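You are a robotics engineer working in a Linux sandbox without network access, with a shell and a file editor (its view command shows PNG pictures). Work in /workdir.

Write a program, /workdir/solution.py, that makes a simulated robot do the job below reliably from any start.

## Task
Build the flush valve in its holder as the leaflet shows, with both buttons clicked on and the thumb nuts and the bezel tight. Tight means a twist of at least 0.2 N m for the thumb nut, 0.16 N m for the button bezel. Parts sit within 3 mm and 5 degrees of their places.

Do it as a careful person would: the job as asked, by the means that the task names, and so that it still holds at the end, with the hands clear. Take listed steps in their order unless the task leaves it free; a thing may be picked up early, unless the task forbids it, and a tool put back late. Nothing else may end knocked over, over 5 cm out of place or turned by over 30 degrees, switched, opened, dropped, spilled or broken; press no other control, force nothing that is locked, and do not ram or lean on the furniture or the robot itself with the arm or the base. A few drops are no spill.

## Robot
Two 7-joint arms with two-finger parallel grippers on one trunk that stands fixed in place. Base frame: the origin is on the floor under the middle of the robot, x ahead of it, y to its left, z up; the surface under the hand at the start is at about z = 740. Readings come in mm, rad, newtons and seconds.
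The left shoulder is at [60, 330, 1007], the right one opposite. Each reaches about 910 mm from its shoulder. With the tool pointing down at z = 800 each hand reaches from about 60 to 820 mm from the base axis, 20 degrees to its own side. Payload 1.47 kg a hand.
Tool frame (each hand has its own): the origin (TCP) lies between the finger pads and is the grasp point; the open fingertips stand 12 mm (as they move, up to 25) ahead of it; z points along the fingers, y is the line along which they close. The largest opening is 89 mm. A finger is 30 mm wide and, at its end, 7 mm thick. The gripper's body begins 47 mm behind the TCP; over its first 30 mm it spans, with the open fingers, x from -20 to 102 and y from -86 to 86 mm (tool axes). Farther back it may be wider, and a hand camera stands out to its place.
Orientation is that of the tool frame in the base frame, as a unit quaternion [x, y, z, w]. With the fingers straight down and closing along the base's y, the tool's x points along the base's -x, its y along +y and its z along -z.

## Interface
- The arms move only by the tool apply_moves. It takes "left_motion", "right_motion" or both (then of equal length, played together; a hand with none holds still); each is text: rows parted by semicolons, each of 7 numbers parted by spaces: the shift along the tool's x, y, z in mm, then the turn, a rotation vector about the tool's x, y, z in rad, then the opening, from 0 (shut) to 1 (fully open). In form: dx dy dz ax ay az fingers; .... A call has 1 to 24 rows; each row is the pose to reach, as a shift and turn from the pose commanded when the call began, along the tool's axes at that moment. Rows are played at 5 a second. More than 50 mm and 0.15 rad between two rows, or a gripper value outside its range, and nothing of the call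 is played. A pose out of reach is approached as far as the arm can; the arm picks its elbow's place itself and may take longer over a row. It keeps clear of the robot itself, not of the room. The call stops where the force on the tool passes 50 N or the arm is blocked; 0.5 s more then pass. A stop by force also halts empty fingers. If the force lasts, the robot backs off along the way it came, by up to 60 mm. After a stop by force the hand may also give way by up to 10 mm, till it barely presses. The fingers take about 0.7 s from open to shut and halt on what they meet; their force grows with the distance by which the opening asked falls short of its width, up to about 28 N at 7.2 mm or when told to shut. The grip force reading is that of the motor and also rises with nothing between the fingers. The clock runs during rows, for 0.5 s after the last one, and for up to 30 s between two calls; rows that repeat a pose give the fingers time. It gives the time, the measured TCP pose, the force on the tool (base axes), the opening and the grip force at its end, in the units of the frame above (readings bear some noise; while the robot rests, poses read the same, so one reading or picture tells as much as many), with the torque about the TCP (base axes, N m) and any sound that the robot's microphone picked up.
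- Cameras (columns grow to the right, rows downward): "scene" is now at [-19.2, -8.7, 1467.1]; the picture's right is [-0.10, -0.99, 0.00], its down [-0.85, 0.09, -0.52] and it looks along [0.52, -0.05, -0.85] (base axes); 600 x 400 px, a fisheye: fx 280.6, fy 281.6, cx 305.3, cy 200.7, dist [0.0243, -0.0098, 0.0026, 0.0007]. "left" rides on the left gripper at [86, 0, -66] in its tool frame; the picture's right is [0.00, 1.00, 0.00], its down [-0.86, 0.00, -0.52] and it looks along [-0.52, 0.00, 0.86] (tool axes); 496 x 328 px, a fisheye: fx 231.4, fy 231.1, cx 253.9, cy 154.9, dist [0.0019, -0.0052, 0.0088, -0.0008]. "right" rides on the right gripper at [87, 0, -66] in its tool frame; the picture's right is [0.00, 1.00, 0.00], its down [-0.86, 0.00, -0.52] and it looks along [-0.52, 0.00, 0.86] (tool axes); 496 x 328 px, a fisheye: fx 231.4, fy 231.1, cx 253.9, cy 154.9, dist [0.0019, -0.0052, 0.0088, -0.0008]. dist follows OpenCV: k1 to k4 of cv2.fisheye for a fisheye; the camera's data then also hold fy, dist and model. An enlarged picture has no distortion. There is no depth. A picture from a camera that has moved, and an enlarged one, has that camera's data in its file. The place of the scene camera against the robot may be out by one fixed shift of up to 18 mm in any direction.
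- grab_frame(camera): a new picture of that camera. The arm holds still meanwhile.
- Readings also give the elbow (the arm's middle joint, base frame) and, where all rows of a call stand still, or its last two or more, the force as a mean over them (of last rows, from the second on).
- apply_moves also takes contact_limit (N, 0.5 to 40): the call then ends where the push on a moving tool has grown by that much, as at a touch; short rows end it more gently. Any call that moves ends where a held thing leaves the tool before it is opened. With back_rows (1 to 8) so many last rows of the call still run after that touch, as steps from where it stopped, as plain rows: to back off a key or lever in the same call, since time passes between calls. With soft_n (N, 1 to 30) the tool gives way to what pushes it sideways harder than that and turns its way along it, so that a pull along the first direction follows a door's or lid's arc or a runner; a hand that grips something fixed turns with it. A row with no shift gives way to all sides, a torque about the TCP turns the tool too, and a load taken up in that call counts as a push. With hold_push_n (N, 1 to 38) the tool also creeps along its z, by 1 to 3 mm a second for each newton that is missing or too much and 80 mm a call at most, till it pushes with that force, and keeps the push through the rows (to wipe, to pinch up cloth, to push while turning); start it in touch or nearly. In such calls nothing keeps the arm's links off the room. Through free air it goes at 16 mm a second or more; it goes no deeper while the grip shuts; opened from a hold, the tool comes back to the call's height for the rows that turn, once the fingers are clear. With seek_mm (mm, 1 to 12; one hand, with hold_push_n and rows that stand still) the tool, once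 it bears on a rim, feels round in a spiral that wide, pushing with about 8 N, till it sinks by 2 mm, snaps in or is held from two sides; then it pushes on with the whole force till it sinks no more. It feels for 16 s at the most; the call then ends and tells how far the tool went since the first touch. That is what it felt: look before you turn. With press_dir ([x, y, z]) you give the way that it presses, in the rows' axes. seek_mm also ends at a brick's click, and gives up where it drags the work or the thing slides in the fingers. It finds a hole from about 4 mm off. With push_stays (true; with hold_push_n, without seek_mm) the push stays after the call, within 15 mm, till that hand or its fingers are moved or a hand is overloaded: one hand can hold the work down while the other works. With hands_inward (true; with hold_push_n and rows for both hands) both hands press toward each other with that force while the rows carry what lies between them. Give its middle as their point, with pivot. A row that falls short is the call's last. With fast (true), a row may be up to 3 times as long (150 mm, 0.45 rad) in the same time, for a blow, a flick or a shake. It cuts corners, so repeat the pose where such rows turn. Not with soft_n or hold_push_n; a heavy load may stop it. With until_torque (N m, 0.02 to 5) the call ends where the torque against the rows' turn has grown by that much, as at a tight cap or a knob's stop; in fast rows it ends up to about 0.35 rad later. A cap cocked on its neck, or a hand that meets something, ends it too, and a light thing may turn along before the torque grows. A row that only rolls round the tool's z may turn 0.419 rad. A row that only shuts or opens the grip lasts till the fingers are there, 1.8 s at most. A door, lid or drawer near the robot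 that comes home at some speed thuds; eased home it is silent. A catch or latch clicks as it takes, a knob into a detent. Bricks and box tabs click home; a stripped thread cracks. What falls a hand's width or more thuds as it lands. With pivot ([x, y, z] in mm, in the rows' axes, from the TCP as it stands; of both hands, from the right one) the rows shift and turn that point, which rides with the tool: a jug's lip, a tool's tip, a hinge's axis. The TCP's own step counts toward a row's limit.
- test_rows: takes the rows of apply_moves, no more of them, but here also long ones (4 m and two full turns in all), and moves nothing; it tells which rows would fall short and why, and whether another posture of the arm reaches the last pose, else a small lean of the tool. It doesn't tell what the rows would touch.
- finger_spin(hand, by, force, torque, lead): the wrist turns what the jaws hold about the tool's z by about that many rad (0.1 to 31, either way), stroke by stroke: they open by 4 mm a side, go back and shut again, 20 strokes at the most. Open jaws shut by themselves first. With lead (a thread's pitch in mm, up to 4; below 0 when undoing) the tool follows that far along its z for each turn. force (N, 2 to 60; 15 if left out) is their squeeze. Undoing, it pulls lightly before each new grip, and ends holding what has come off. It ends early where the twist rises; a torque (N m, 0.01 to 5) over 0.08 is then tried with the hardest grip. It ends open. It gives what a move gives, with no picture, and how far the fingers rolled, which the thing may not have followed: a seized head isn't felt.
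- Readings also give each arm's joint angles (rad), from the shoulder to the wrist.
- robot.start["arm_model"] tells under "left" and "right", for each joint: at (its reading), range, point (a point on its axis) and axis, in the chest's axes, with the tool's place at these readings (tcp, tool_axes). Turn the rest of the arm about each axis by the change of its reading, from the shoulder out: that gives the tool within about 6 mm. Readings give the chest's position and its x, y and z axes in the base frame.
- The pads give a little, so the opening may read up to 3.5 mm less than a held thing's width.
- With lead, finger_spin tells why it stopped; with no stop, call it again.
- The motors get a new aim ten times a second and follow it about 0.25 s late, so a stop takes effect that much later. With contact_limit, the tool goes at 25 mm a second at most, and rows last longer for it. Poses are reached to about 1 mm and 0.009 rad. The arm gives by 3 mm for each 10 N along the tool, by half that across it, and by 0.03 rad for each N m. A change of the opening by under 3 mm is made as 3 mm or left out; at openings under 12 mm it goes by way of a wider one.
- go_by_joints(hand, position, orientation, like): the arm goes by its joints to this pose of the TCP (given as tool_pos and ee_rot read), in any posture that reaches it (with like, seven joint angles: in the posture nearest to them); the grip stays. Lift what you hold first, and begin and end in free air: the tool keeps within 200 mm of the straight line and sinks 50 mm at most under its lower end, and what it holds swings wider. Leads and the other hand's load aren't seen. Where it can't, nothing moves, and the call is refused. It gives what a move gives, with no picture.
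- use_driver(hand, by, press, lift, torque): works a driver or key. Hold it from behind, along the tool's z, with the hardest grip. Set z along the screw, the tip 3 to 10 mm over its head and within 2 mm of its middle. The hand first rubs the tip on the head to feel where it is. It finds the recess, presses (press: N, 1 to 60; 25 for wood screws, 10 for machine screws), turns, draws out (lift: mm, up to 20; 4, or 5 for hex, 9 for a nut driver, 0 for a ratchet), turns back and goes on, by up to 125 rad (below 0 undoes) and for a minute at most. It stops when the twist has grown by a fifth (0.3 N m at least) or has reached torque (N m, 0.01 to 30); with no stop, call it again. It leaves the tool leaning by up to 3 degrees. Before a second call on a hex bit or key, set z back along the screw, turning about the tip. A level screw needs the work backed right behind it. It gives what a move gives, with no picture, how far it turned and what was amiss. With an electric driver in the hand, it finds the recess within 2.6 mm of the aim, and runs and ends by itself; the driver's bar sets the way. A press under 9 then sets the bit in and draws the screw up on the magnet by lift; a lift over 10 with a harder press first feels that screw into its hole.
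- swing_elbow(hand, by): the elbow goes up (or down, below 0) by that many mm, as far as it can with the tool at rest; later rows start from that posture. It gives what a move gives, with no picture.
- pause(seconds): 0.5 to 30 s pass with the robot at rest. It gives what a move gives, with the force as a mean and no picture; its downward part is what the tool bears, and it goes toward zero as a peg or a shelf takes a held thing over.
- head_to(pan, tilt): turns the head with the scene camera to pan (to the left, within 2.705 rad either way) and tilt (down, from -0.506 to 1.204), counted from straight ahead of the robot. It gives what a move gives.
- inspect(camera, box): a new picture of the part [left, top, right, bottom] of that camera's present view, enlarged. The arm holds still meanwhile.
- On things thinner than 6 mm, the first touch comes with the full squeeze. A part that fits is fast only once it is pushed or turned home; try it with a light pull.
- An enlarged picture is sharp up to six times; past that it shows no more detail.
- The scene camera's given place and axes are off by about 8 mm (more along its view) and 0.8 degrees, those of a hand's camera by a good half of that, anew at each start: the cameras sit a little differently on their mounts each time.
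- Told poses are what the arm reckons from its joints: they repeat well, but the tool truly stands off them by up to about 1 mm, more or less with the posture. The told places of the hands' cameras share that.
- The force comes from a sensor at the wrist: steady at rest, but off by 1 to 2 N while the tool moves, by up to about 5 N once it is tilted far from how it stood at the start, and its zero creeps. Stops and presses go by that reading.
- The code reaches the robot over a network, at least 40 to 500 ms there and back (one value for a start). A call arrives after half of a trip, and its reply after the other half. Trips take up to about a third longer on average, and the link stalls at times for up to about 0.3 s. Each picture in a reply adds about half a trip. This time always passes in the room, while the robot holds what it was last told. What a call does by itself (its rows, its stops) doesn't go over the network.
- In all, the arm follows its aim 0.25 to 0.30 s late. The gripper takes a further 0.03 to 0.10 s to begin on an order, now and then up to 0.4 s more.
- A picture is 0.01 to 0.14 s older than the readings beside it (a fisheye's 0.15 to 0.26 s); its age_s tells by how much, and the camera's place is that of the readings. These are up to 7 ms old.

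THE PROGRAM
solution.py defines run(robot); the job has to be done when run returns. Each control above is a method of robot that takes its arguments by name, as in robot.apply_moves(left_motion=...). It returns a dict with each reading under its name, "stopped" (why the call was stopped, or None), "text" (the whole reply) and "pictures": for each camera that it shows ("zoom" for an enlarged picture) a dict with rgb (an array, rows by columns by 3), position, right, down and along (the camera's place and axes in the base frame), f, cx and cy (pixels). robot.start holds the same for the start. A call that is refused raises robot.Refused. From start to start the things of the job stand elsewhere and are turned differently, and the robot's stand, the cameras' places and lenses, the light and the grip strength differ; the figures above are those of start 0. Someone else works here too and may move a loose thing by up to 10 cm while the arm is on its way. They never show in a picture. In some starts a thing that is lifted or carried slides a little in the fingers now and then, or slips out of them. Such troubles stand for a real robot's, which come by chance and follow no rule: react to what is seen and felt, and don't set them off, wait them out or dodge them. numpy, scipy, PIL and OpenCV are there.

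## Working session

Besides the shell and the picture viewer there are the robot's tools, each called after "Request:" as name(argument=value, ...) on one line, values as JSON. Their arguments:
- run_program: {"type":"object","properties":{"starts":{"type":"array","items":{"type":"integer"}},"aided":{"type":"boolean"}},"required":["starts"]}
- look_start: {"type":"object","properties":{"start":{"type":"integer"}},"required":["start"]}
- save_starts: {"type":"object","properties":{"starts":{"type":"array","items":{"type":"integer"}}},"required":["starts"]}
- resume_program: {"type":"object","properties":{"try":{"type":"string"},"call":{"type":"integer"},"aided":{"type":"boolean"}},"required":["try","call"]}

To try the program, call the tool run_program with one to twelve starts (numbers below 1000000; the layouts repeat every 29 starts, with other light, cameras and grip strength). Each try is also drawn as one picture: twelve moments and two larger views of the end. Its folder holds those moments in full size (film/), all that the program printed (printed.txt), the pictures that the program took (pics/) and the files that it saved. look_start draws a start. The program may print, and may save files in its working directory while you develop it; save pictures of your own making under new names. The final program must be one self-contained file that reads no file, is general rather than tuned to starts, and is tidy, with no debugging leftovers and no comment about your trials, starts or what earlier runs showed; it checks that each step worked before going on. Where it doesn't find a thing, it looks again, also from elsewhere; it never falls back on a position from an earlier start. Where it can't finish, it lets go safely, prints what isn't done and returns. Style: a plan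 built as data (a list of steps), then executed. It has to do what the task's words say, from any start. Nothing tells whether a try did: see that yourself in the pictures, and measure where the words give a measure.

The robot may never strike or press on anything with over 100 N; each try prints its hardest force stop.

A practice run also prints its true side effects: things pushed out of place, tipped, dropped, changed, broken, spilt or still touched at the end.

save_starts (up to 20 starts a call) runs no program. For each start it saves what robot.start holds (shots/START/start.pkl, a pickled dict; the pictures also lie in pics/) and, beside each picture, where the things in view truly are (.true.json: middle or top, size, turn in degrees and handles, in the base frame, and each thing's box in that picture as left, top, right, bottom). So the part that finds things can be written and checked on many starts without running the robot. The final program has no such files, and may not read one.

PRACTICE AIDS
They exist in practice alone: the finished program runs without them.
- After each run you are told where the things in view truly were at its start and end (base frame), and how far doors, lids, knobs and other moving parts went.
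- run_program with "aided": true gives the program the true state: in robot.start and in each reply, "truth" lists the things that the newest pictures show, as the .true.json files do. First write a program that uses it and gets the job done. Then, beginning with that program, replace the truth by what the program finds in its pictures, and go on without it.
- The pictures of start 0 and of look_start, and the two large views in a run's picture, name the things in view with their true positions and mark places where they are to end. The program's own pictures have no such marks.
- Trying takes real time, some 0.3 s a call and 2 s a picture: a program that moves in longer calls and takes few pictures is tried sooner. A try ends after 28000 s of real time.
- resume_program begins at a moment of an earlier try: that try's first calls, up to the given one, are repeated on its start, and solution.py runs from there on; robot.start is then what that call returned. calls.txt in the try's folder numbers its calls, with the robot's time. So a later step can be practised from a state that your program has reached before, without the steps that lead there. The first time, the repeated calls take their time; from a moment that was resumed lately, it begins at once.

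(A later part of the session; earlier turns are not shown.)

```bash
cd /workdir; wc -l dev/src/*; cat dev/src/10_head* dev/src/20_geom* dev/src/30_shapes*
```

```text
    32 dev/src/10_head.py
   328 dev/src/20_geom.py
    83 dev/src/30_shapes.py
    40 dev/src/35_gripper.py
   458 dev/src/40_vision.py
   238 dev/src/50_arm.py
   161 dev/src/60_table.py
   224 dev/src/70_planner.py
   345 dev/src/80_job.py
   249 dev/src/90_plan.py
  2158 total
"""Builds the flush valve in its holder, in the order of the leaflet.

Every thing is modelled as a few convex prisms. The same models serve to find things in the
pictures, to measure how a part sits in the fingers, and to choose grips that touch nothing else.
Lengths are mm and angles degrees unless a name says otherwise; poses are 4 x 4 matrices.
"""
from collections import Counter
from contextlib import suppress
from copy import copy
from dataclasses import dataclass, field
from functools import cached_property, lru_cache
from itertools import islice, product

import cv2
import numpy as np
from numpy.linalg import inv, norm
from scipy.spatial.transform import Rotation

TABLE = 740.0


class Trouble(Exception):
    """Something went wrong that another attempt may put right."""


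class Slip(Trouble):
    """A part has left the fingers."""


class GiveUp(Exception):
    """The job cannot go on."""


# ---------------------------------------------------------------- geometry

def shift(x=0.0, y=0.0, z=0.0):
    pose = np.eye(4)
    pose[:3, 3] = x, y, z
    return pose


def turn(x=0.0, y=0.0, z=0.0):
    pose = np.eye(4)
    pose[:3, :3] = Rotation.from_rotvec([x, y, z], degrees=True).as_matrix()
    return pose


def twist(vector):
    return shift(*vector[:3]) @ turn(*vector[3:])


def untwist(pose):
    return np.r_[pose[:3, 3], Rotation.from_matrix(pose[:3, :3]).as_rotvec(degrees=True)]


def raised(pose, by):
    return shift(z=by) @ pose


def wrap(angle):
    return (angle + 180) % 360 - 180


def attitude(pose):
    """Yaw and tilt of a pose whose y axis is level."""
    return np.degrees([np.arctan2(-pose[0, 1], pose[1, 1]), np.arctan2(-pose[2, 0], pose[2, 2])])


def carry(pose, points):
    return np.asarray(points, float) @ pose[:3, :3].T + pose[:3, 3]


def unit(vectors):
    return vectors / np.maximum(norm(vectors, axis=-1, keepdims=True), 1e-9)


def apart(a, b):
    """The level distance between two poses."""
    return norm(a[:2, 3] - b[:2, 3])


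def grid(centre, half_x, half_y, step, z=TABLE):
    x, y = np.meshgrid(np.arange(-half_x, half_x + 0.1, step), np.arange(-half_y, half_y + 0.1, step))
    return np.c_[x.ravel() + centre[0], y.ravel() + centre[1], np.full(x.size, z)]


def peaks(points, values, count, spacing, least=-np.inf):
    """Up to `count` points with the highest values, no two of them close together."""
    chosen = []
    while len(chosen) < count and values.max(initial=least) > least:
        chosen.append(points[values.argmax()])
        far = norm(points - chosen[-1], axis=1) > spacing
        points, values = points[far], values[far]
    return chosen


def levels(flat, heights):
    """The same level points at each of the heights."""
    return np.vstack([np.c_[flat, np.full(len(flat), z)] for z in heights])


def arc(radius, x, y, start, end, count):
    angles = np.radians(np.linspace(start, end, count))
    return np.c_[x + radius * np.cos(angles), y + radius * np.sin(angles)]


def disc(radius, x=0.0, y=0.0):
    count = 48 if radius > 8 else 24
    return arc(radius, x, y, 0, 360 - 360 / count, count)


def box(x0, x1, y0, y1):
    x0, x1, y0, y1 = min(x0, x1), max(x0, x1), min(y0, y1), max(y0, y1)
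    return np.array([[x0, y0], [x1, y0], [x1, y1], [x0, y1]], float)


def slab(half_x, half_y, corner):
    x, y = half_x - corner, half_y - corner
    quarters = ((x, y, 0), (-x, y, 90), (-x, -y, 180), (x, -y, 270))
    return np.vstack([arc(corner, cx, cy, start, start + 90, 7) for cx, cy, start in quarters])


def rim(polygon, z, spacing=4.0, most=64):
    """Evenly spaced points on a level polygon, and the direction of its outline at each."""
    sides = np.roll(polygon, -1, 0) - polygon
    lengths = norm(sides, axis=1)
    ends = np.cumsum(lengths)
    count = int(np.clip(ends[-1] / spacing, 12, most))
    along = (np.arange(count) + 0.37) * ends[-1] / count
    side = np.searchsorted(ends, along)
    points = polygon[side] + sides[side] * (1 - (ends[side] - along) / lengths[side])[:, None]
    return np.c_[points, np.full(count, z)], np.c_[unit(sides[side]), np.zeros(count)]


def walls(polygon):
    """Outward normals and offsets of the sides of an anticlockwise convex polygon."""
    normals = unit(np.roll(polygon, -1, 0) - polygon)[:, ::-1] * [1, -1]
    return normals, (normals * polygon).sum(1)


class Prism:
    """A convex polygon drawn out between two heights."""

    def __init__(self, polygon, low, high):
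        self.polygon, self.low, self.high = polygon, low, high
        self.normals, self.offsets = walls(polygon)
        self.corners = levels(polygon, (low, high))

    @cached_property
    def rims(self):
        return [rim(self.polygon, self.low), rim(self.polygon, self.high)]

    def face(self, spacing):
        points = grid(self.polygon.mean(0), *np.ptp(self.polygon, axis=0) / 2, spacing)[:, :2]
        return points[(points @ self.normals.T < self.offsets - 1).all(1)]

    def skin(self, spacing):
        """Points spread over the prism's surface."""
        heights = np.linspace(self.low, self.high, int((self.high - self.low) / spacing) + 2)
        outline = rim(self.polygon, 0, spacing, 200)[0][:, :2]
        if len(self.polygon) == 4:
            outline = np.vstack([outline, self.polygon])
        return np.vstack([levels(outline, heights), levels(self.face(spacing), (self.low, self.high))])

    @cached_property
    def facets(self):
        """Points well inside the prism's sides and ends, and the outward normals there."""
        outline, directions = rim(self.polygon, 0)
        face = self.face(4)
        return (np.vstack([levels(outline[:, :2], np.linspace(self.low + 3, self.high - 3, 5)),
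                           levels(face, (self.low, self.high))]),
                np.vstack([np.tile(np.cross(directions, [0, 0, 1]), (5, 1)), levels(0 * face, (-1, 1))]))

    def edges(self, eye):
        """Both rims, and the upright lines that are sharp or that bound the prism as seen from the eye."""
        facing = self.normals @ eye[:2] > self.offsets
        sharp = (self.normals * np.roll(self.normals, 1, 0)).sum(1) < 0.7
        count = int(np.clip((self.high - self.low) / 4, 1, 16))
        heights = self.low + (np.arange(count) + 0.5) * (self.high - self.low) / count
        upright = np.tile([0.0, 0.0, 1.0], (count, 1))
        return self.rims + [(np.c_[np.tile(corner, (count, 1)), heights], upright)
                            for corner in self.polygon[sharp | (facing != np.roll(facing, 1))]]

    def hides(self, points, eye, grown):
        """Whether the way from each point to the eye passes through the prism."""
        ways = eye - points
        room = np.c_[self.offsets - points[:, :2] @ self.normals.T,
                     self.high - points[:, 2], points[:, 2] - self.low] + grown
        rate = np.c_[ways[:, :2] @ self.normals.T, ways[:, 2], -ways[:, 2]]
        rate[np.abs(rate) < 1e-9] = 1e-9
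        crossing = room / rate
        enters = np.where(rate < 0, crossing, 0).max(1)
        leaves = np.where(rate > 0, crossing, 1).min(1)
        return enters < leaves


@dataclass(frozen=True)
class Hold:
    """How the fingers handle a part; heights count from its underside."""
    width: float
    low: float             # how far down they reach to grip it
    straddle: float = 0.0  # their opening for pushing it down
    floor: float = 0.0     # the top of a flange beneath them
    x: float = 0.0
    y: float = 0.0
    sided: bool = False    # whether it can only be gripped along its axes
    gives: float = 0.0     # by how much it squashes between them


@dataclass(eq=False)
class Shape:
    """Prisms, and further outlines that show on them (marks).

    `rests` gives, for each tilt in which the thing can rest, points that then show its colour.
    `period` is the turn after which it looks the same again, or zero if it is round.
    Once it has fallen over, it is held by `fallen_hold`; let go at a tilt of `lean`, it rights itself.
    `telltale` outlines and coloured `patches` show which way round it is.
    """
    name: str
    prisms: list
    marks: list = field(default_factory=list)
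    colour: str = ''
    rests: dict = field(default_factory=dict)
    period: float = 0.0
    hold: Hold = None
    fallen_hold: Hold = None
    lean: float = 0.0
    telltale: 'Shape' = None
    patches: dict = field(default_factory=dict)

    @cached_property
    def corners(self):
        return np.vstack([prism.corners for prism in self.prisms])

    @cached_property
    def skin(self):
        return np.vstack([prism.skin(7) for prism in self.prisms])

    @cached_property
    def height(self):
        return self.corners[:, 2].max()

    @cached_property
    def size(self):
        return np.ptp(self.corners, axis=0).max()

    @property
    def reversible(self):
        """Whether both its ends are alike."""
        return max(self.rests) == 90

    def rest_near(self, tilt):
        return min(self.rests, key=lambda rest: abs(wrap(rest - tilt)))

    def centred(self, yaw, tilt):
        return turn(z=yaw) @ turn(y=tilt) @ shift(z=-self.height / 2)

    def resting(self, yaw, tilt):
        """The pose in which it rests on the plane z = 0, its middle over the origin."""
        pose = self.centred(yaw, tilt)
        return raised(pose, -carry(pose, self.corners)[:, 2].min())


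class Body:
    """A shape at a pose."""

    def __init__(self, shape, pose):
        self.shape, self.pose, self.rating = shape, pose, 0.0

    @property
    def origin(self):
        return self.pose[:3, 3]

    @cached_property
    def corners(self):
        return carry(self.pose, self.shape.corners)

    @property
    def middle(self):
        return carry(self.pose, [0, 0, self.shape.height / 2])

    @property
    def upright(self):
        return self.pose[2, 2] > 0.7

    @property
    def hold(self):
        return self.shape.hold if self.upright else self.shape.fallen_hold or self.shape.hold

    @property
    def spots(self):
        """Points that show its colour."""
        return carry(self.pose, self.shape.rests[self.shape.rest_near(attitude(self.pose)[1])])

    @cached_property
    def bounds(self):
        return self.corners.min(0), self.corners.max(0)

    @cached_property
    def ball(self):
        centre = sum(self.bounds) / 2
        return centre, norm(self.corners - centre, axis=1).max()

    def moved(self, pose):
        return Body(self.shape, pose)

    def reversed(self):
        return self.moved(self.pose @ shift(z=self.shape.height) @ turn(x=180))

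    def edges(self, eye, others=()):
        """The points of the body's edges that the eye sees, and the edges' directions there."""
        own_eye = carry(inv(self.pose), eye)
        lines = self.shape.marks + [line for prism in self.shape.prisms for line in prism.edges(own_eye)]
        points = carry(self.pose, np.vstack([line[0] for line in lines]))
        directions = np.vstack([line[1] for line in lines]) @ self.pose[:3, :3].T
        seen = ~self.hides(points + 1.2 * unit(eye - points), eye, -0.15)
        for other in others:
            seen[seen] = ~other.hides(points[seen], eye, -0.15)
        return points[seen], directions[seen]

    def hides(self, points, eye, grown=0.0):
        hidden = np.zeros(len(points), bool)
        centre, radius = self.ball
        near = norm(np.cross(unit(points - eye), centre - eye), axis=1) < radius + 1
        if near.any():
            back = inv(self.pose)
            own_points, own_eye = carry(back, points[near]), carry(back, eye)
            hidden[near] = np.any([prism.hides(own_points, own_eye, grown) for prism in self.shape.prisms], 0)
        return hidden

    @cached_property
    def footprints(self):
        """For each prism, the walls of its outline from above, and its top."""
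        result = []
        for prism in self.shape.prisms:
            corners = carry(self.pose, prism.corners)
            hull = cv2.convexHull(np.float32(corners[:, :2].round(2)))[:, 0].astype(float)
            result.append((*walls(hull), corners[:, 2].max()))
        return result

    def clearance(self, points, enough=30.0):
        """The least distance from the points to the body or the space beneath it."""
        low, high = self.bounds[0] - enough, self.bounds[1] + enough
        points = points[(points[:, :2] > low[:2]).all(1) & (points < high).all(1)]
        for normals, offsets, top in self.footprints if len(points) else ():
            beside = (points[:, :2] @ normals.T - offsets).max(1)
            enough = min(enough, np.maximum(beside, points[:, 2] - top).min())
        return enough


def clearance(points, bodies, enough=30.0):
    """The least distance from the points to any of the bodies, up to `enough`."""
    points = points[points[:, 2] < max((body.bounds[1][2] for body in bodies), default=0) + enough]
    if not len(points):
        return enough
    low, high = points.min(0) - enough, points.max(0) + enough
    for body in bodies:
        if (body.bounds[1] > low).all() and (body.bounds[0][:2] < high[:2]).all():
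            enough = body.clearance(points, enough)
    return enough


# ---------------------------------------------------------------- the things

def ring_spots(radius, z):
    return rim(disc(radius), z, most=12)[0]


def axis_spots(low, high):
    return np.c_[np.zeros((8, 2)), np.linspace(low, high, 8)]


def ring_rests(outer, bore, height):
    return {0: ring_spots((outer + bore) / 2, height),
            90: levels(arc(outer, 0, 0, 156, 204, 4), np.linspace(3, height - 3, 3))}


def ring(name, colour, outer, bore, height, low):
    return Shape(name, [Prism(disc(outer), 0, height)], [rim(disc(bore), z) for z in (0.7, height - 0.7)], colour,
                 ring_rests(outer, bore, height), 0, Hold(2 * outer, low, 2 * bore + 2), Hold(0, 1, sided=True), 30)


def button(name, flat, dots):
    """The origin is the socket, x points away from the flat side."""
    half = np.degrees(np.arccos((12 - flat) / 21))
    outline = arc(21, -12, 0, -half, half, 25)
    face = 0.7 * outline + 0.3 * outline.mean(0)
    marks = [rim(outline, 19.5), rim(disc(5.2), 0), *(rim(disc(2.4, 0, y), 24) for y in dots)]
    rests = {0: rim(face, 24, most=12)[0], 90: levels([[-flat, y] for y in (-15, -5, 5, 15)], (5, 10, 15)),
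             180: rim(face, 0, most=12)[0], -90: levels(arc(21, -12, 0, -24, 24, 4), (5, 10, 15))}
    telltale = Shape('groove, socket and dots', [Prism(box(-flat - 0.1, -flat, -18, 18), 19.2, 19.8)], marks)
    patches = {'blue': levels(np.vstack([disc(1, 0, y) for y in dots]), [24.1]), 'hole': levels(disc(1.5), [-0.1])}
    return Shape(name, [Prism(outline, 0, 24)], marks, 'chrome', rests, 360,
                 Hold(np.ptp(outline[:, 1]), 12, x=max(-flat + 1, -10), sided=True), telltale=telltale, patches=patches)


VALVE_Y, COLUMN_Y, ROD_Y, SLOT_Y = 5.0, 67.0, 12.0, 24.0
ENDS = (1, -1)

BLOCK = Shape('holder',
              [Prism(slab(56, 105, 6), 0, 27.7)]
              + [Prism(disc(5, x, y), 28.5, 37) for end in ENDS
                 for x, y in ((39.8, 55 * end), (-39.8, 55 * end), (0, 88.8 * end))],
              [rim(disc(3.5, 44 * side, 93 * end), 28.6) for side in ENDS for end in ENDS], 'wood')
SEAT = Shape('valve seat', [Prism(disc(27.6, 0, VALVE_Y), 36, 41.3), Prism(disc(5.1, 0, VALVE_Y), 42, 87.7)],
             [rim(disc(22.1, 0, VALVE_Y), 41)])
BASE = Shape('valve base',
             [Prism(slab(34, 83, 14), 28, 35.6), *SEAT.prisms]
             + [Prism(disc(radius, 0, COLUMN_Y * end), low, high) for end in ENDS
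                for radius, low, high in ((4.85, 36, 146), (4.0, 146, 160))], SEAT.marks)
HOLDER = Shape('holder', BLOCK.prisms + BASE.prisms, BLOCK.marks + BASE.marks, 'wood',
               {0: rim(slab(49, 99, 12), 28, most=20)[0]}, 180)
RACK = Shape('rod rack', [Prism(slab(16, 45, 4), 0, 18)], [], 'wood', {0: rim(slab(11, 39, 4), 18, most=12)[0]}, 180)

SEAL = Shape('valve seal', [Prism(disc(28.4), 0, 4), Prism(disc(9.7), 4, 16)],
             [rim(disc(5.6), z) for z in (0.7, 15.3)], 'red',
             {0: ring_spots(21, 4), 145: ring_spots(18, 0), 180: ring_spots(18, 0)},
             hold=Hold(20, 6, 13, floor=4), fallen_hold=Hold(0, -12, sided=True, gives=29), lean=62)
TUBE = Shape('overflow tube', [Prism(disc(26), 0.6, 6), Prism(disc(14), 6, 98)], [rim(disc(10.55), 97.3)],
             'white', {0: np.vstack([ring_spots(20, 6), ring_spots(12, 97)[::2]]), 97.4: axis_spots(10, 90)},
             hold=Hold(28, 78), lean=15)
LARGE_FLOAT = ring('large float', 'blue', 26.7, 14.8, 26, 13)
SMALL_FLOAT = ring('small float', 'green', 22.7, 14.8, 22, 8)
COLLAR = ring('float collar', 'yellow', 18.85, 14.75, 15, 3)
NUT = ring('thumb nut', 'blue', 12.7, 4.45, 15, 3)
SPACER = Shape('column spacer', [Prism(disc(13), 0, 4), Prism(disc(8.8), 4, 96), Prism(disc(13), 96, 100)],
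               [rim(disc(6.2), 100)], 'black', {0: axis_spots(4, 96), 90: axis_spots(4, 96)}, hold=Hold(26, 86, 14))
BRIDGE = Shape('valve bridge', [Prism(slab(25, 82, 16), 0, 9), Prism(disc(23.9, 0, VALVE_Y), 9, 31)],
               [rim(disc(radius, 0, y), z) for end in ENDS
                for radius, y, z in ((5.6, COLUMN_Y * end, 8.4), (4.35, VALVE_Y + ROD_Y * end, 30.4))],
               'white', {0: rim(slab(17, 76, 12), 9, most=16)[0]}, 360, Hold(48, 13, floor=9, y=VALVE_Y))
ROD = Shape('push rod', [Prism(disc(4), 1, 37), Prism(disc(3), 0, 38)], [], 'orange',
            {0: axis_spots(19, 37), 90: axis_spots(3, 35)}, hold=Hold(8, 24), fallen_hold=Hold(0, 24, sided=True))
LARGE_BUTTON = button('large flush button', 13.7, (4, -4))
SMALL_BUTTON = button('small flush button', 7.7, (0,))
BEZEL_MOUTHS = [rim(disc(22.6), 32.4), rim(disc(25.6), 0.1), rim(disc(24.55), 0.9)]
BEZEL = Shape('button bezel', [Prism(disc(28), 0, 12), Prism(disc(28.2), 12, 33)], BEZEL_MOUTHS, 'chrome',
              {**ring_rests(28, 22.6, 33), 180: ring_spots(26.5, 0)}, 0, Hold(56.5, 17, 47), Hold(0, 6, sided=True), 30,
              Shape('mouths', [Prism(disc(1), 16, 17)], BEZEL_MOUTHS))

# Things of one family may be taken for each other. The plainest to recognise come first.
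FAMILIES = ((BRIDGE,), (SEAL,), (COLLAR,), (SMALL_FLOAT,), (LARGE_FLOAT, NUT), (RACK,), (ROD,), (TUBE,), (SPACER,),
            (BEZEL, LARGE_BUTTON, SMALL_BUTTON))
```

```bash
cd /workdir; cat dev/src/35_gripper* dev/src/40_vision*
```

```text
def tip_of(opening):
    """How far the fingertips stand ahead of the tool's origin."""
    return np.sqrt(55 ** 2 - (opening / 2 - 8.9) ** 2) - 30


def fingertips(tool, opening):
    """The height of the fingertips' lowest corner."""
    return carry(tool, [[x, 0, tip_of(opening)] for x in (-15, 15)])[:, 2].min()


@lru_cache(maxsize=None)
def fingers(opening):
    """Both fingers with their links, in the tool's frame."""
    tip, pad = tip_of(opening), opening / 2
    elbow_y, elbow_z = 53.4 + 0.35 * opening, tip - 71 - 0.12 * opening
    prisms = []
    for side in ENDS:
        prisms += [Prism(box(-15, 15, side * pad, side * (pad + 7)), tip - 10, tip),
                   Prism(box(-15, 15, side * pad, side * (pad + 14)), tip - 40, tip - 10),
                   Prism(box(-14, 14, side * (pad + 2), side * (pad + 22)), tip - 55, tip - 38)]
        for share in (0.33, 0.67, 1.0):
            y, z = pad + 17 + share * (elbow_y - pad - 17), tip - 38 + share * (elbow_z + 46 - tip)
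            prisms.append(Prism(box(-9, 9, side * (y - 20), side * y), z - 22, z))
    return Shape('fingers', prisms)


WRIST = Shape('wrist',
              [Prism(box(-20, 20, -50, 50), -75, -47), Prism(box(-28, 28, -50, 50), -110, -75),
               Prism(box(-37, 37, -52, 52), -185, -110), Prism(disc(48)[::4], -290, -185),
               Prism(box(-55, -28, -15, 15), -123, -87), Prism(box(74, 108, -13, 13), -101, -66),
               Prism(box(55, 80, -6, 6), -115, -84), Prism(box(28, 55, -6, 6), -135, -102)])


@lru_cache(maxsize=None)
def hand_skin(opening):
    """Points on the whole hand, thinned out where they are far from the fingertips."""
    points = np.vstack([fingers(opening).skin, WRIST.skin])
    cell = np.where(points[:, 2:] < -140, 14, np.where(points[:, 2:] < -25, 6, 1))
    return points[np.unique(np.c_[points // cell, cell], axis=0, return_index=True)[1]]

# ---------------------------------------------------------------- seeing

# Ranges of redness, blueness and lightness (logarithmic), each measured against the table top.
COLOURS = {
    'table': ((-0.08, 0.08), (-0.1, 0.1), (-1.0, 0.6)),
    'red': ((0.7, 2.0), (-0.9, -0.15), (-1.5, 0.5)),
    'orange': ((0.45, 1.5), (-2.5, -0.5), (-1.5, 0.7)),
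    'wood': ((0.3, 0.85), (-1.0, -0.25), (-0.8, 0.8)),
    'yellow': ((0.15, 0.6), (-2.5, -0.42), (-0.8, 0.9)),
    'green': ((-0.6, -0.09), (-0.8, -0.08), (-0.8, 0.6)),
    'blue': ((-0.8, 0.05), (0.3, 1.5), (-1.0, 0.7)),
    'white': ((0.08, 0.34), (-0.18, 0.25), (-0.3, 2.0)),
    'black': ((-0.12, 0.4), (-0.2, 0.3), (-3.0, -0.3)),
    'hole': ((-0.5, 0.8), (-0.8, 0.6), (-5.0, -1.3)),
    'chrome': ((0.07, 0.6), (-0.4, 0.9), (-1.3, 2.0)),
}
FAR = 1e5
REACHES = (4, 2.5, 1.5, 1.0, 0.7)
SWELL = 0.15


def camera_pose(picture):
    pose = shift(*picture['position'])
    pose[:3, :3] = Rotation.from_matrix(np.c_[picture['right'], picture['down'], picture['along']]).as_matrix()
    return pose


def mosaic(pictures):
    """Joins enlarged pictures that one camera took from one pose."""
    focal = max(picture['f'] for picture in pictures)
    spans = np.array([[(np.array(corner) - (picture['cx'], picture['cy'])) / picture['f'] * focal
                       for corner in ((0, 0), picture['rgb'].shape[1::-1])] for picture in pictures])
    first = spans[:, 0].min(0)
    size = tuple(int(n) for n in spans[:, 1].max(0) - first)
    total, weight = np.zeros((*size[::-1], 3), np.float32), np.full(size[::-1], 1e-6, np.float32)
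    for picture, span in zip(pictures, spans):
        warp = np.c_[np.eye(2) * focal / picture['f'], span[0] - first]
        inner = np.pad(np.ones(np.array(picture['rgb'].shape[:2]) - 4, np.uint8), 2)
        share = cv2.warpAffine(cv2.distanceTransform(inner, cv2.DIST_L1, 3), warp, size)
        total += cv2.warpAffine(picture['rgb'], warp, size, flags=cv2.INTER_CUBIC) * share[..., None]
        weight += share
    return dict(pictures[0], rgb=np.uint8(total / weight[..., None] + 0.5), f=focal, cx=-first[0], cy=-first[1])


class View:
    """An undistorted picture with its camera's pose; `screens` are bodies known to stand in the way."""

    def __init__(self, picture, error=np.eye(4), screens=()):
        self.rgb, self.focal = picture['rgb'], picture['f']
        self.centre = np.array([picture['cx'], picture['cy']])
        self.size = np.array(self.rgb.shape[1::-1])
        self.told = camera_pose(picture)
        self.camera = self.told @ error
        self.screens = list(screens)
        self.image = cv2.GaussianBlur(np.float32(self.rgb), (0, 0), 0.8)
        self.flows, self.masks = {}, {}

    @property
    def eye(self):
        return self.camera[:3, 3]

    def project(self, points):
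        seen = (points - self.eye) @ self.camera[:3, :3]
        return self.centre + self.focal * seen[..., :2] / np.maximum(seen[..., 2:], 1.0)

    def scale(self, point):
        """Pixels to a millimetre at a point."""
        return self.focal / max((point - self.eye) @ self.camera[:3, 2], 1.0)

    def inside(self, pixels, border=3):
        within = np.abs(pixels - (self.size - 1) / 2) <= (self.size - 1) / 2 - border
        return within[..., 0] & within[..., 1]

    def sample(self, layer, pixels):
        column, row = (np.clip(pixels[..., k] + 0.5, 0, self.size[k] - 1).astype(int) for k in (0, 1))
        return layer[row, column]

    def across(self, points, directions):
        """The pixels of points on edges, and the unit normals of those edges in the picture."""
        pixels = self.project(points)
        return pixels, unit(self.project(points + 0.05 * directions) - pixels)[..., ::-1] * [1, -1]

    @cached_property
    def tints(self):
        light = np.log(self.image + 4)
        red, green, blue = np.moveaxis(light, -1, 0)
        tints = np.dstack([red - green, blue - (red + green) / 2, light.mean(-1)])
        some = tints[::3, ::3].reshape(-1, 3)
        some = some[(some[:, 0] < -0.04) & (some[:, 1] < 0.05) & (some[:, 2] > 3.3)]
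        return tints - (np.median(some, 0) if len(some) > 100 else np.array([-0.14, -0.17, 4.7]))

    def coloured(self, colour):
        if colour not in self.masks:
            self.masks[colour] = cv2.inRange(self.tints, *np.transpose(COLOURS[colour])) > 0
        return self.masks[colour]

    def density(self, mask, points, size):
        """How much of a mask lies about each of the points, over the breadth of a thing of that size."""
        blurred = cv2.GaussianBlur(np.float32(mask), (0, 0), 0.25 * size * self.scale(points.mean(0)))
        pixels = self.project(points)
        return self.sample(blurred, pixels) * self.inside(pixels)

    def outreach(self, bodies=()):
        """For each pixel, the level distance up to which the bodies leave the view free."""
        patches = []
        for body in (*self.screens, *bodies):
            for prism in body.shape.prisms:
                corners = carry(body.pose, prism.corners)
                distance = 0.0 if body in self.screens else norm((corners - self.eye)[:, :2], axis=1).min()
                patches.append((distance, np.int32(np.rint(np.clip(self.project(corners), -1e4, 1e4)))))
        free = np.full(self.size[::-1], FAR, np.float32)
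        for distance, pixels in sorted(patches, key=lambda patch: -patch[0]):
            cv2.fillConvexPoly(free, cv2.convexHull(pixels), distance)
        return cv2.erode(free, np.ones((3, 3)))

    def shows(self, points, pixels, free):
        distances = np.hypot(points[..., 0] - self.eye[0], points[..., 1] - self.eye[1])
        return self.inside(pixels) & (self.sample(free, pixels) > distances)

    @cached_property
    def grain(self):
        """The usual colour step between neighbouring pixels where there is no edge."""
        return max(float(np.median(norm(self.image[::4, 1:] - self.image[::4, :-1], axis=-1))), 0.6)

    def flow(self, blur):
        """The direction of nearby edges, as cosine and sine of twice their normal's angle."""
        if blur not in self.flows:
            dx, dy = (cv2.Sobel(self.image, -1, *order) / 8 for order in ((1, 0), (0, 1)))
            xx, yy, xy = (cv2.GaussianBlur((a * b).sum(-1), (0, 0), blur) for a, b in ((dx, dx), (dy, dy), (dx, dy)))
            self.flows[blur] = np.dstack([xx - yy, 2 * xy]) / (xx + yy + (2.5 * self.grain) ** 2)[..., None]
        return self.flows[blur]

    def match(self, body, others, reach):
        """Looks for the body's edges within `reach` of where they should show.

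        Gives the edge points, the way in which each is seen to lie off, by how much, and how clearly.
        """
        points, directions = body.edges(self.eye, [*self.screens, *others])
        pixels, normals = self.across(points, directions)
        keep = self.inside(pixels)
        points, pixels, normals = points[keep], pixels[keep], normals[keep]
        if not len(points):
            return points, points, np.zeros(0), np.zeros(0)
        span = max(reach * self.scale(body.ball[0]), 1.5)
        offsets = np.arange(-np.ceil(span) - 1, np.ceil(span) + 1.1, 0.5)
        line = pixels[:, None] + offsets[:, None] * normals[:, None]
        along = (normals[:, ::-1] * [1, -1])[:, None]
        profile = sum(cv2.remap(self.image, np.float32(line + k * along), None, cv2.INTER_CUBIC,
                                borderMode=cv2.BORDER_REPLICATE) for k in (-1.5, 0, 1.5)) / 3
        steps, offsets = norm(profile[:, 2:] - profile[:, :-2], axis=-1), offsets[1:-1]
        peaks = np.zeros(steps.shape, bool)
        peaks[:, 1:-1] = (steps[:, 1:-1] >= steps[:, :-2]) & (steps[:, 1:-1] > steps[:, 2:])
        best = np.argmax(peaks * steps * np.exp(-(offsets / span) ** 2), 1).clip(1, len(offsets) - 2)
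        each = np.arange(len(best))
        before, at, after = (steps[each, best + k] for k in (-1, 0, 1))
        found = offsets[best] + 0.25 * np.clip((before - after) / np.minimum(before - 2 * at + after, -1e-6), -2, 2)
        clear = peaks[each, best] * np.clip(at / self.grain / 3 - 0.6, 0, 1)
        seen = (points - self.eye) @ self.camera[:3, :3]
        ways = np.c_[normals, -(normals * seen[:, :2]).sum(1) / seen[:, 2]] @ self.camera[:3, :3].T
        return points, ways, found * seen[:, 2] / self.focal, clear

    def support(self, body, others=()):
        """The share of the body's visible edges that the picture bears out."""
        points, _, misses, clear = self.match(body, others, 0.8)
        close = np.abs(misses) < max(0.6, 1.0 / self.scale(body.ball[0]))
        return float((clear * close).sum() / max(len(points), 12))


class Stereo(list):
    """Several views that are matched as one."""

    def match(self, body, others, reach):
        return [np.concatenate(parts) for parts in zip(*(view.match(body, others, reach) for view in self))]


def levers(points, ways, frame):
    """How far each point moves along its way for a small twist about a frame."""
    axes = frame[:3, :3]
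    return np.c_[ways @ axes, np.radians(np.cross(points - frame[:3, 3], ways) @ axes)]


def trust(misses, clear, reach):
    """Weights that discount stray edges, and allow for neighbouring points erring together."""
    weights = clear / (1 + (3 * misses / reach) ** 2)
    return weights / 0.12 ** 2 * min(1.0, 25 / max(len(misses), 1))


def improve(guess, slack, terms):
    """One Gauss-Newton step; `slack` tells how far each unknown may stray from zero."""
    normal = np.diag(1 / np.maximum(slack, 1e-4) ** 2)
    pull = -normal @ guess
    for jacobian, misses, weights in terms:
        normal = normal + jacobian.T @ (jacobian * weights[:, None])
        pull = pull + jacobian.T @ (misses * weights)
    return guess + np.linalg.solve(normal, pull)


def fit(view, body, slack, others=(), frame=None, reaches=REACHES):
    """Moves a body, by a twist about the frame, until its edges lie on those of the picture.

    A seventh unknown lets blur and shadow swell its outline, which would otherwise pass for nearness.
    """
    frame = shift(*body.origin) if frame is None else frame
    guess, fitted = np.zeros(7), body
    for reach in reaches:
        points, ways, misses, clear = view.match(fitted, others, reach)
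        outward = np.sign(((points - fitted.ball[0]) * ways).sum(1))
        jacobian, stepped = np.c_[levers(points, ways, frame), outward], guess
        for _ in range(3):
            left = misses - jacobian @ (stepped - guess)
            stepped = improve(stepped, np.r_[slack, SWELL], [(jacobian, left, trust(left, clear, reach))])
        guess = stepped
        fitted = body.moved(frame @ twist(guess[:6]) @ inv(frame) @ body.pose)
    return fitted


def calibrate(views, holder, holder_slack, camera_slack):
    """Finds how a camera truly sits on its mount from its views of the holder; corrects the views."""
    slack = np.r_[camera_slack, holder_slack, np.tile([0.3, 0.3, 0.3, 0.05, 0.05, 0.05], len(views))]
    guess, fitted = np.zeros(len(slack)), holder
    for view in views:
        view.camera = view.told
    # Each view is first fitted alone, since the told camera may be off by more than the edges' spacing.
    cameras = []
    for view in views:
        rough = find(view, HOLDER, grid(holder.origin, 45, 45, 3), attitudes=[attitude(holder.pose)], least=0.0)
        if not rough:
            raise Trouble('the holder does not show where it should')
        alone = fit(view, rough[0], (9, 9, 9, 2, 2, 2), reaches=(6, 5, 4, 3, 2, 1.5, 1))
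        cameras.append(holder.pose @ inv(alone.pose) @ view.told)
    matches = []
    for view, camera in zip(views, cameras):
        view.camera = camera
        matches.append(view.match(holder, (), 0.8))
        if view.support(holder) < 0.4:
            raise Trouble('the holder does not look as it should')
    for _ in range(6):
        fitted, terms = holder.pose @ twist(guess[6:12]), []
        for k, (view, camera, (points, ways, misses, clear)) in enumerate(zip(views, cameras, matches)):
            own = slice(12 + 6 * k, 18 + 6 * k)
            view.camera = view.told @ twist(guess[:6]) @ twist(guess[own])
            expected = carry(camera @ inv(view.camera) @ fitted @ inv(holder.pose), points)
            jacobian = np.zeros((len(points), len(guess)))
            jacobian[:, :6] = jacobian[:, own] = -levers(points, ways, camera)
            jacobian[:, 6:12] = levers(points, ways, holder.pose)
            terms.append((jacobian, misses - ((expected - points) * ways).sum(1), trust(misses, clear, 0.8)))
        guess = improve(guess, slack, terms)
    return twist(guess[:6]), holder.moved(holder.pose @ twist(guess[6:12]))


def attitudes_of(shape, fallen=False):
    """The yaws and tilts in which to look for a thing; a round one is taken to stand unless it has fallen."""
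    step = 360 / np.ceil(max(24, 0.5 * shape.size))
    return [(yaw, tilt) for tilt in shape.rests if shape.period or bool(tilt) == fallen
            for yaw in (np.arange(0, shape.period or 360, step) if shape.period or tilt % 180 else [0])]


def find(view, shape, places, others=(), count=1, attitudes=None, least=0.42):
    """Looks for up to `count` things of one shape that rest on the places."""
    free = view.outreach([other for other in others if not nested(shape, other.shape)])
    coloured = view.coloured(shape.colour)
    places = near_colour(view, coloured & (free == FAR), shape, places)
    tried = []
    for yaw, tilt in attitudes_of(shape) if attitudes is None else attitudes:
        tilt = shape.rest_near(tilt)
        resting = shape.resting(yaw, tilt)
        share = colour_share(view, coloured, free, places[:, None] + carry(resting, shape.rests[tilt]))
        enough = share > np.clip(share.max(initial=0) - 0.2, 0.3, 0.6)
        likely, share = places[enough], share[enough]
        cells = np.unique(likely[:, :2] // 60, axis=0, return_inverse=True)[1].ravel()
        for cell in range(cells.max(initial=-1) + 1):
            group = likely[cells == cell]
            scores = edge_scores(view, Body(shape, shift(*group.mean(0)) @ resting), group - group.mean(0), free)
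            scores *= share[cells == cell]
            tried.append((scores.max(), tilt, Body(shape, shift(*group[scores.argmax()]) @ resting)))
    rated, seeds = [], []
    for score, tilt, body in sorted(tried, key=lambda entry: -entry[0]):
        if score > 0.15 and len(seeds) < 2 * count + 6 and not any(alike(body, seed) for seed in seeds):
            seeds.append(body)
            body = fit(view, body, (6, 6, 0, 0, 0, 12 if shape.period or tilt % 180 else 0), others)
            body.rating = rate(view, body, others, free, coloured)
            rated.append(body)
    found = []
    for body in sorted(rated, key=lambda body: -merit(view, body, others)):
        if body.rating > least and len(found) < count and not any(overlap(body, other) for other in [*found, *others]):
            found.append(body)
    return found


def leanings(shape):
    """Yaws and tilts that cover all the ways in which a thing can lean."""
    if shape.period:
        return attitudes_of(shape)[::2]
    step, steepest = np.clip(1000 / shape.size, 10, 22), 90 if shape.reversible else 180
    return [(yaw, tilt) for tilt in np.linspace(0, steepest, int(steepest / step) + 2)
            for yaw in np.linspace(0, 360, int(360 / step * np.sin(np.radians(tilt))) + 1, endpoint=False)]


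def straightened(body):
    """The body with its y axis level, if it is round or nearly lies so; and at rest on the table, if it nearly is."""
    shape, (yaw, tilt), (x, y, z) = body.shape, attitude(body.pose), body.pose[:3, 2]
    if not shape.period:
        yaw, tilt = np.degrees([np.arctan2(y, x), np.arctan2(np.hypot(x, y), z)])
    elif abs(body.pose[2, 1]) > 4 / shape.size:
        return body
    if body.bounds[0][2] < TABLE + 3 and abs(wrap(tilt - shape.rest_near(tilt))) < 220 / shape.size:
        return body.moved(shift(*body.middle[:2], TABLE) @ shape.resting(yaw, shape.rest_near(tilt)))
    return body.moved(shift(*body.middle) @ shape.centred(yaw, tilt))


def find_perched(views, masks, shape, near, others):
    """Finds a thing that may lean or lie on others, from several views and the pixels in each that may be its own."""
    steps = np.linspace(-1, 1, 13) * (10 + 0.2 * shape.size)
    offsets, frees, tried = np.array(list(product(steps, repeat=3))), [view.outreach() for view in views], []
    for yaw, tilt in leanings(shape):
        body = Body(shape, shift(*near) @ shape.centred(yaw, tilt))
        share = sum(colour_share(*each, offsets[:, None] + body.spots) for each in zip(views, masks, frees))
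        likely = np.argsort(-share)[:200]
        scores = share[likely] * sum(edge_scores(view, body, offsets[likely], free) for view, free in zip(views, frees))
        tried.append((scores.max(), body.moved(shift(*offsets[likely[scores.argmax()]]) @ body.pose)))
    ranked, rated = [body for _, body in sorted(tried, key=lambda entry: -entry[0])], []
    for way_up in (True, False):
        for body in [body for body in ranked if (body.pose[2, 2] > -0.1) == way_up][:12]:
            body = fit(Stereo(views), body, (6, 6, 6, 15, 15, 15), others, shift(*body.middle), (6, 4, *REACHES))
            body = straightened(body.reversed() if shape.reversible and body.pose[2, 2] < 0 else body)
            edges = [len(body.edges(view.eye, others)[0]) + 1 for view in views]
            body.rating = np.average([rate(view, body, others, free, mask)
                                      for view, free, mask in zip(views, frees, masks)], weights=edges)
            body.rating *= body.bounds[0][2] > TABLE - 4
            rated.append((np.dot([merit(view, body, others) - 0.25 for view in views], edges), body))
    return max(rated, key=lambda entry: entry[0])[1]


def rate(view, body, others, free=None, coloured=None):
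    """How well the picture bears out a body, by its edges and its colour."""
    if free is None:
        free, coloured = view.outreach(), view.coloured(body.shape.colour)
    return view.support(body, others) * min(1.0, 0.35 + colour_share(view, coloured, free, body.spots[None])[0])


def mirroring(view, body):
    """The share of a chrome thing that mirrors the table where it should, and the room where it should."""
    points, normals = body.shape.prisms[0].facets
    points, normals = carry(body.pose, points), normals @ body.pose[:3, :3].T
    rays = unit(points - view.eye)
    facing = -(rays * normals).sum(1)
    rise = rays[:, 2] + 2 * facing * normals[:, 2]
    right = view.sample(view.coloured('chrome') | view.coloured('hole'), view.project(points)) == (rise > 0)
    return np.average(right, weights=np.maximum(facing, 0) * (np.abs(rise) > 0.25) + 1e-9)


def merit(view, body, others):
    """Its rating, weighted by the signs that tell which way round it is."""
    if not body.shape.telltale:
        return body.rating
    signs = view.support(Body(body.shape.telltale, body.pose), [body, *others])
    for colour, spots in body.shape.patches.items():
        spots = carry(body.pose, spots)
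        signs += (view.sample(view.coloured(colour), view.project(spots)) & ~body.hides(spots, view.eye)).mean()
    usual = -45 < attitude(body.pose)[1] < 135
    shine = mirroring(view, body) ** 1.5 if body.shape.patches else 0.75
    return body.rating * (1 + 0.4 * signs) * shine * (1 if usual else 0.88)


def follow(view, body, tool, others):
    """Finds how a part sits in the fingers, also after it has slid or swung between them."""
    frame = tool @ shift(z=18)
    slack = (2, 0.6, 1.5, 0.7, 2.5, 2.5 if body.shape.period else 0.3)
    best = fit(view, body, slack, others, frame, REACHES[1:])
    best.rating = view.support(best, others)
    if best.rating < 0.85:
        free = view.outreach()
        offsets = grid((0, 0), 12, 15, 1.5)[:, :2] @ tool[:3, [0, 2]].T
        for swing in range(-24, 25, 4):
            swung = body.moved(frame @ turn(y=swing) @ inv(frame) @ body.pose)
            offset = shift(*offsets[edge_scores(view, swung, offsets, free).argmax()])
            rival = fit(view, swung.moved(offset @ swung.pose), slack, others, offset @ frame, REACHES[1:])
            rival.rating = view.support(rival, others)
            if rival.rating > best.rating + 0.06:
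                best = rival
    return best


def find_on_guide(view, expected, others, stops, highest):
    """Finds a part that can only stand higher or lower than expected, most likely by one of the `stops`."""
    aside = unit(np.cross(expected.origin - view.eye, [0, 0, 1]))
    slack = (0.8, 0.8, 2, 0.5, 0.5, 3 if expected.shape.period else 0)
    tried = []
    for height, offset in (*product(set(stops), (0, -2, 2)), *product(np.arange(min(stops) + 4, highest + 3, 4), [0])):
        body = fit(view, expected.moved(shift(*offset * aside[:2], height) @ expected.pose), slack, others,
                   reaches=REACHES[1:])
        body.rating = rate(view, body, others) - 0.06 * (height not in stops) - 0.01 * abs(offset)
        tried.append(body)
    return max(tried, key=lambda body: body.rating)


def in_plain_view(view, body, others):
    return (view.inside(view.project(body.corners)).all()
            and len(body.edges(view.eye, [*view.screens, *others])[0]) > 0.8 * len(body.edges(view.eye)[0]))


def on_bare_top(view, shape, places, others):
    """Those of the places about which the table top shows, unlike about look-alikes on the floor or the leaflet."""
    middles = places + [0, 0, shape.height / 2]
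    radii = (norm(np.ptp(shape.corners, axis=0)) / 2 + 3) * view.focal / norm(middles - view.eye, axis=1)
    pixels = view.project(middles)[:, None] + radii[:, None, None] * disc(1)[::2]
    bare, covered = (view.inside(pixels) & view.sample(mask, pixels)
                     for mask in (view.coloured('table'), view.outreach(others) < FAR))
    return places[(bare.sum(1) > 3) & ((bare | covered).sum(1) > 9)]


def near_colour(view, coloured, shape, places):
    """Those of the places that show in the picture and have enough of the colour about them."""
    middles = places + [0, 0, min(shape.height / 2, 25)]
    pixels = view.project(middles)
    half = 0.7 * shape.size * view.focal / norm(middles - view.eye, axis=1)
    (left, top), (right, bottom) = (np.clip(pixels + side * half[:, None], 0, view.size).astype(int).T
                                    for side in (-1, 1))
    sums = cv2.integral(np.uint8(coloured))
    amount = sums[bottom, right] - sums[top, right] - sums[bottom, left] + sums[top, left]
    return places[view.inside(pixels, -20) & (amount > 0.08 * half ** 2)]


def colour_share(view, coloured, free, spots):
    """For each row of spots, the share that has the right colour; zero where too few of them show."""
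    pixels = view.project(spots)
    shown = view.shows(spots, pixels, free)
    count = shown.sum(1)
    return (view.sample(coloured, pixels) * shown).sum(1) / np.maximum(count, 1) * (count >= 0.5 * spots.shape[1])


def edge_scores(view, body, offsets, free):
    """How well the picture's edges run along the body's own when it is moved by each offset."""
    points, directions = body.edges(view.eye)
    every = len(points) // 60 + 1
    normals = view.across(points[::every], directions[::every])[1]
    points = points[::every] + offsets[:, None]
    pixels = view.project(points)
    flow = view.sample(view.flow(round(float(np.clip(1.2 * view.scale(body.origin), 1, 6)))), pixels)
    agree = flow[..., 0] * (normals[:, 0] ** 2 - normals[:, 1] ** 2) + flow[..., 1] * 2 * normals.prod(-1)
    shown = view.shows(points, pixels, free)
    return (agree * shown).sum(1) / np.maximum(shown.sum(1), 0.7 * shown.shape[1])


def alike(a, b):
    agreement = (a.pose[:3, :3] * b.pose[:3, :3]).sum(0)
    return norm(a.middle - b.middle) < 9 and min(agreement if a.shape.period else agreement[2:]) > 0.9


def nested(a, b):
    return {a, b} == {ROD, RACK}


def overlap(a, b):
    return not nested(a.shape, b.shape) and min(a.clearance(b.ball[0][None]), b.clearance(a.ball[0][None]),
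                                                a.clearance(b.corners) + 4, b.clearance(a.corners) + 4) < 0
```

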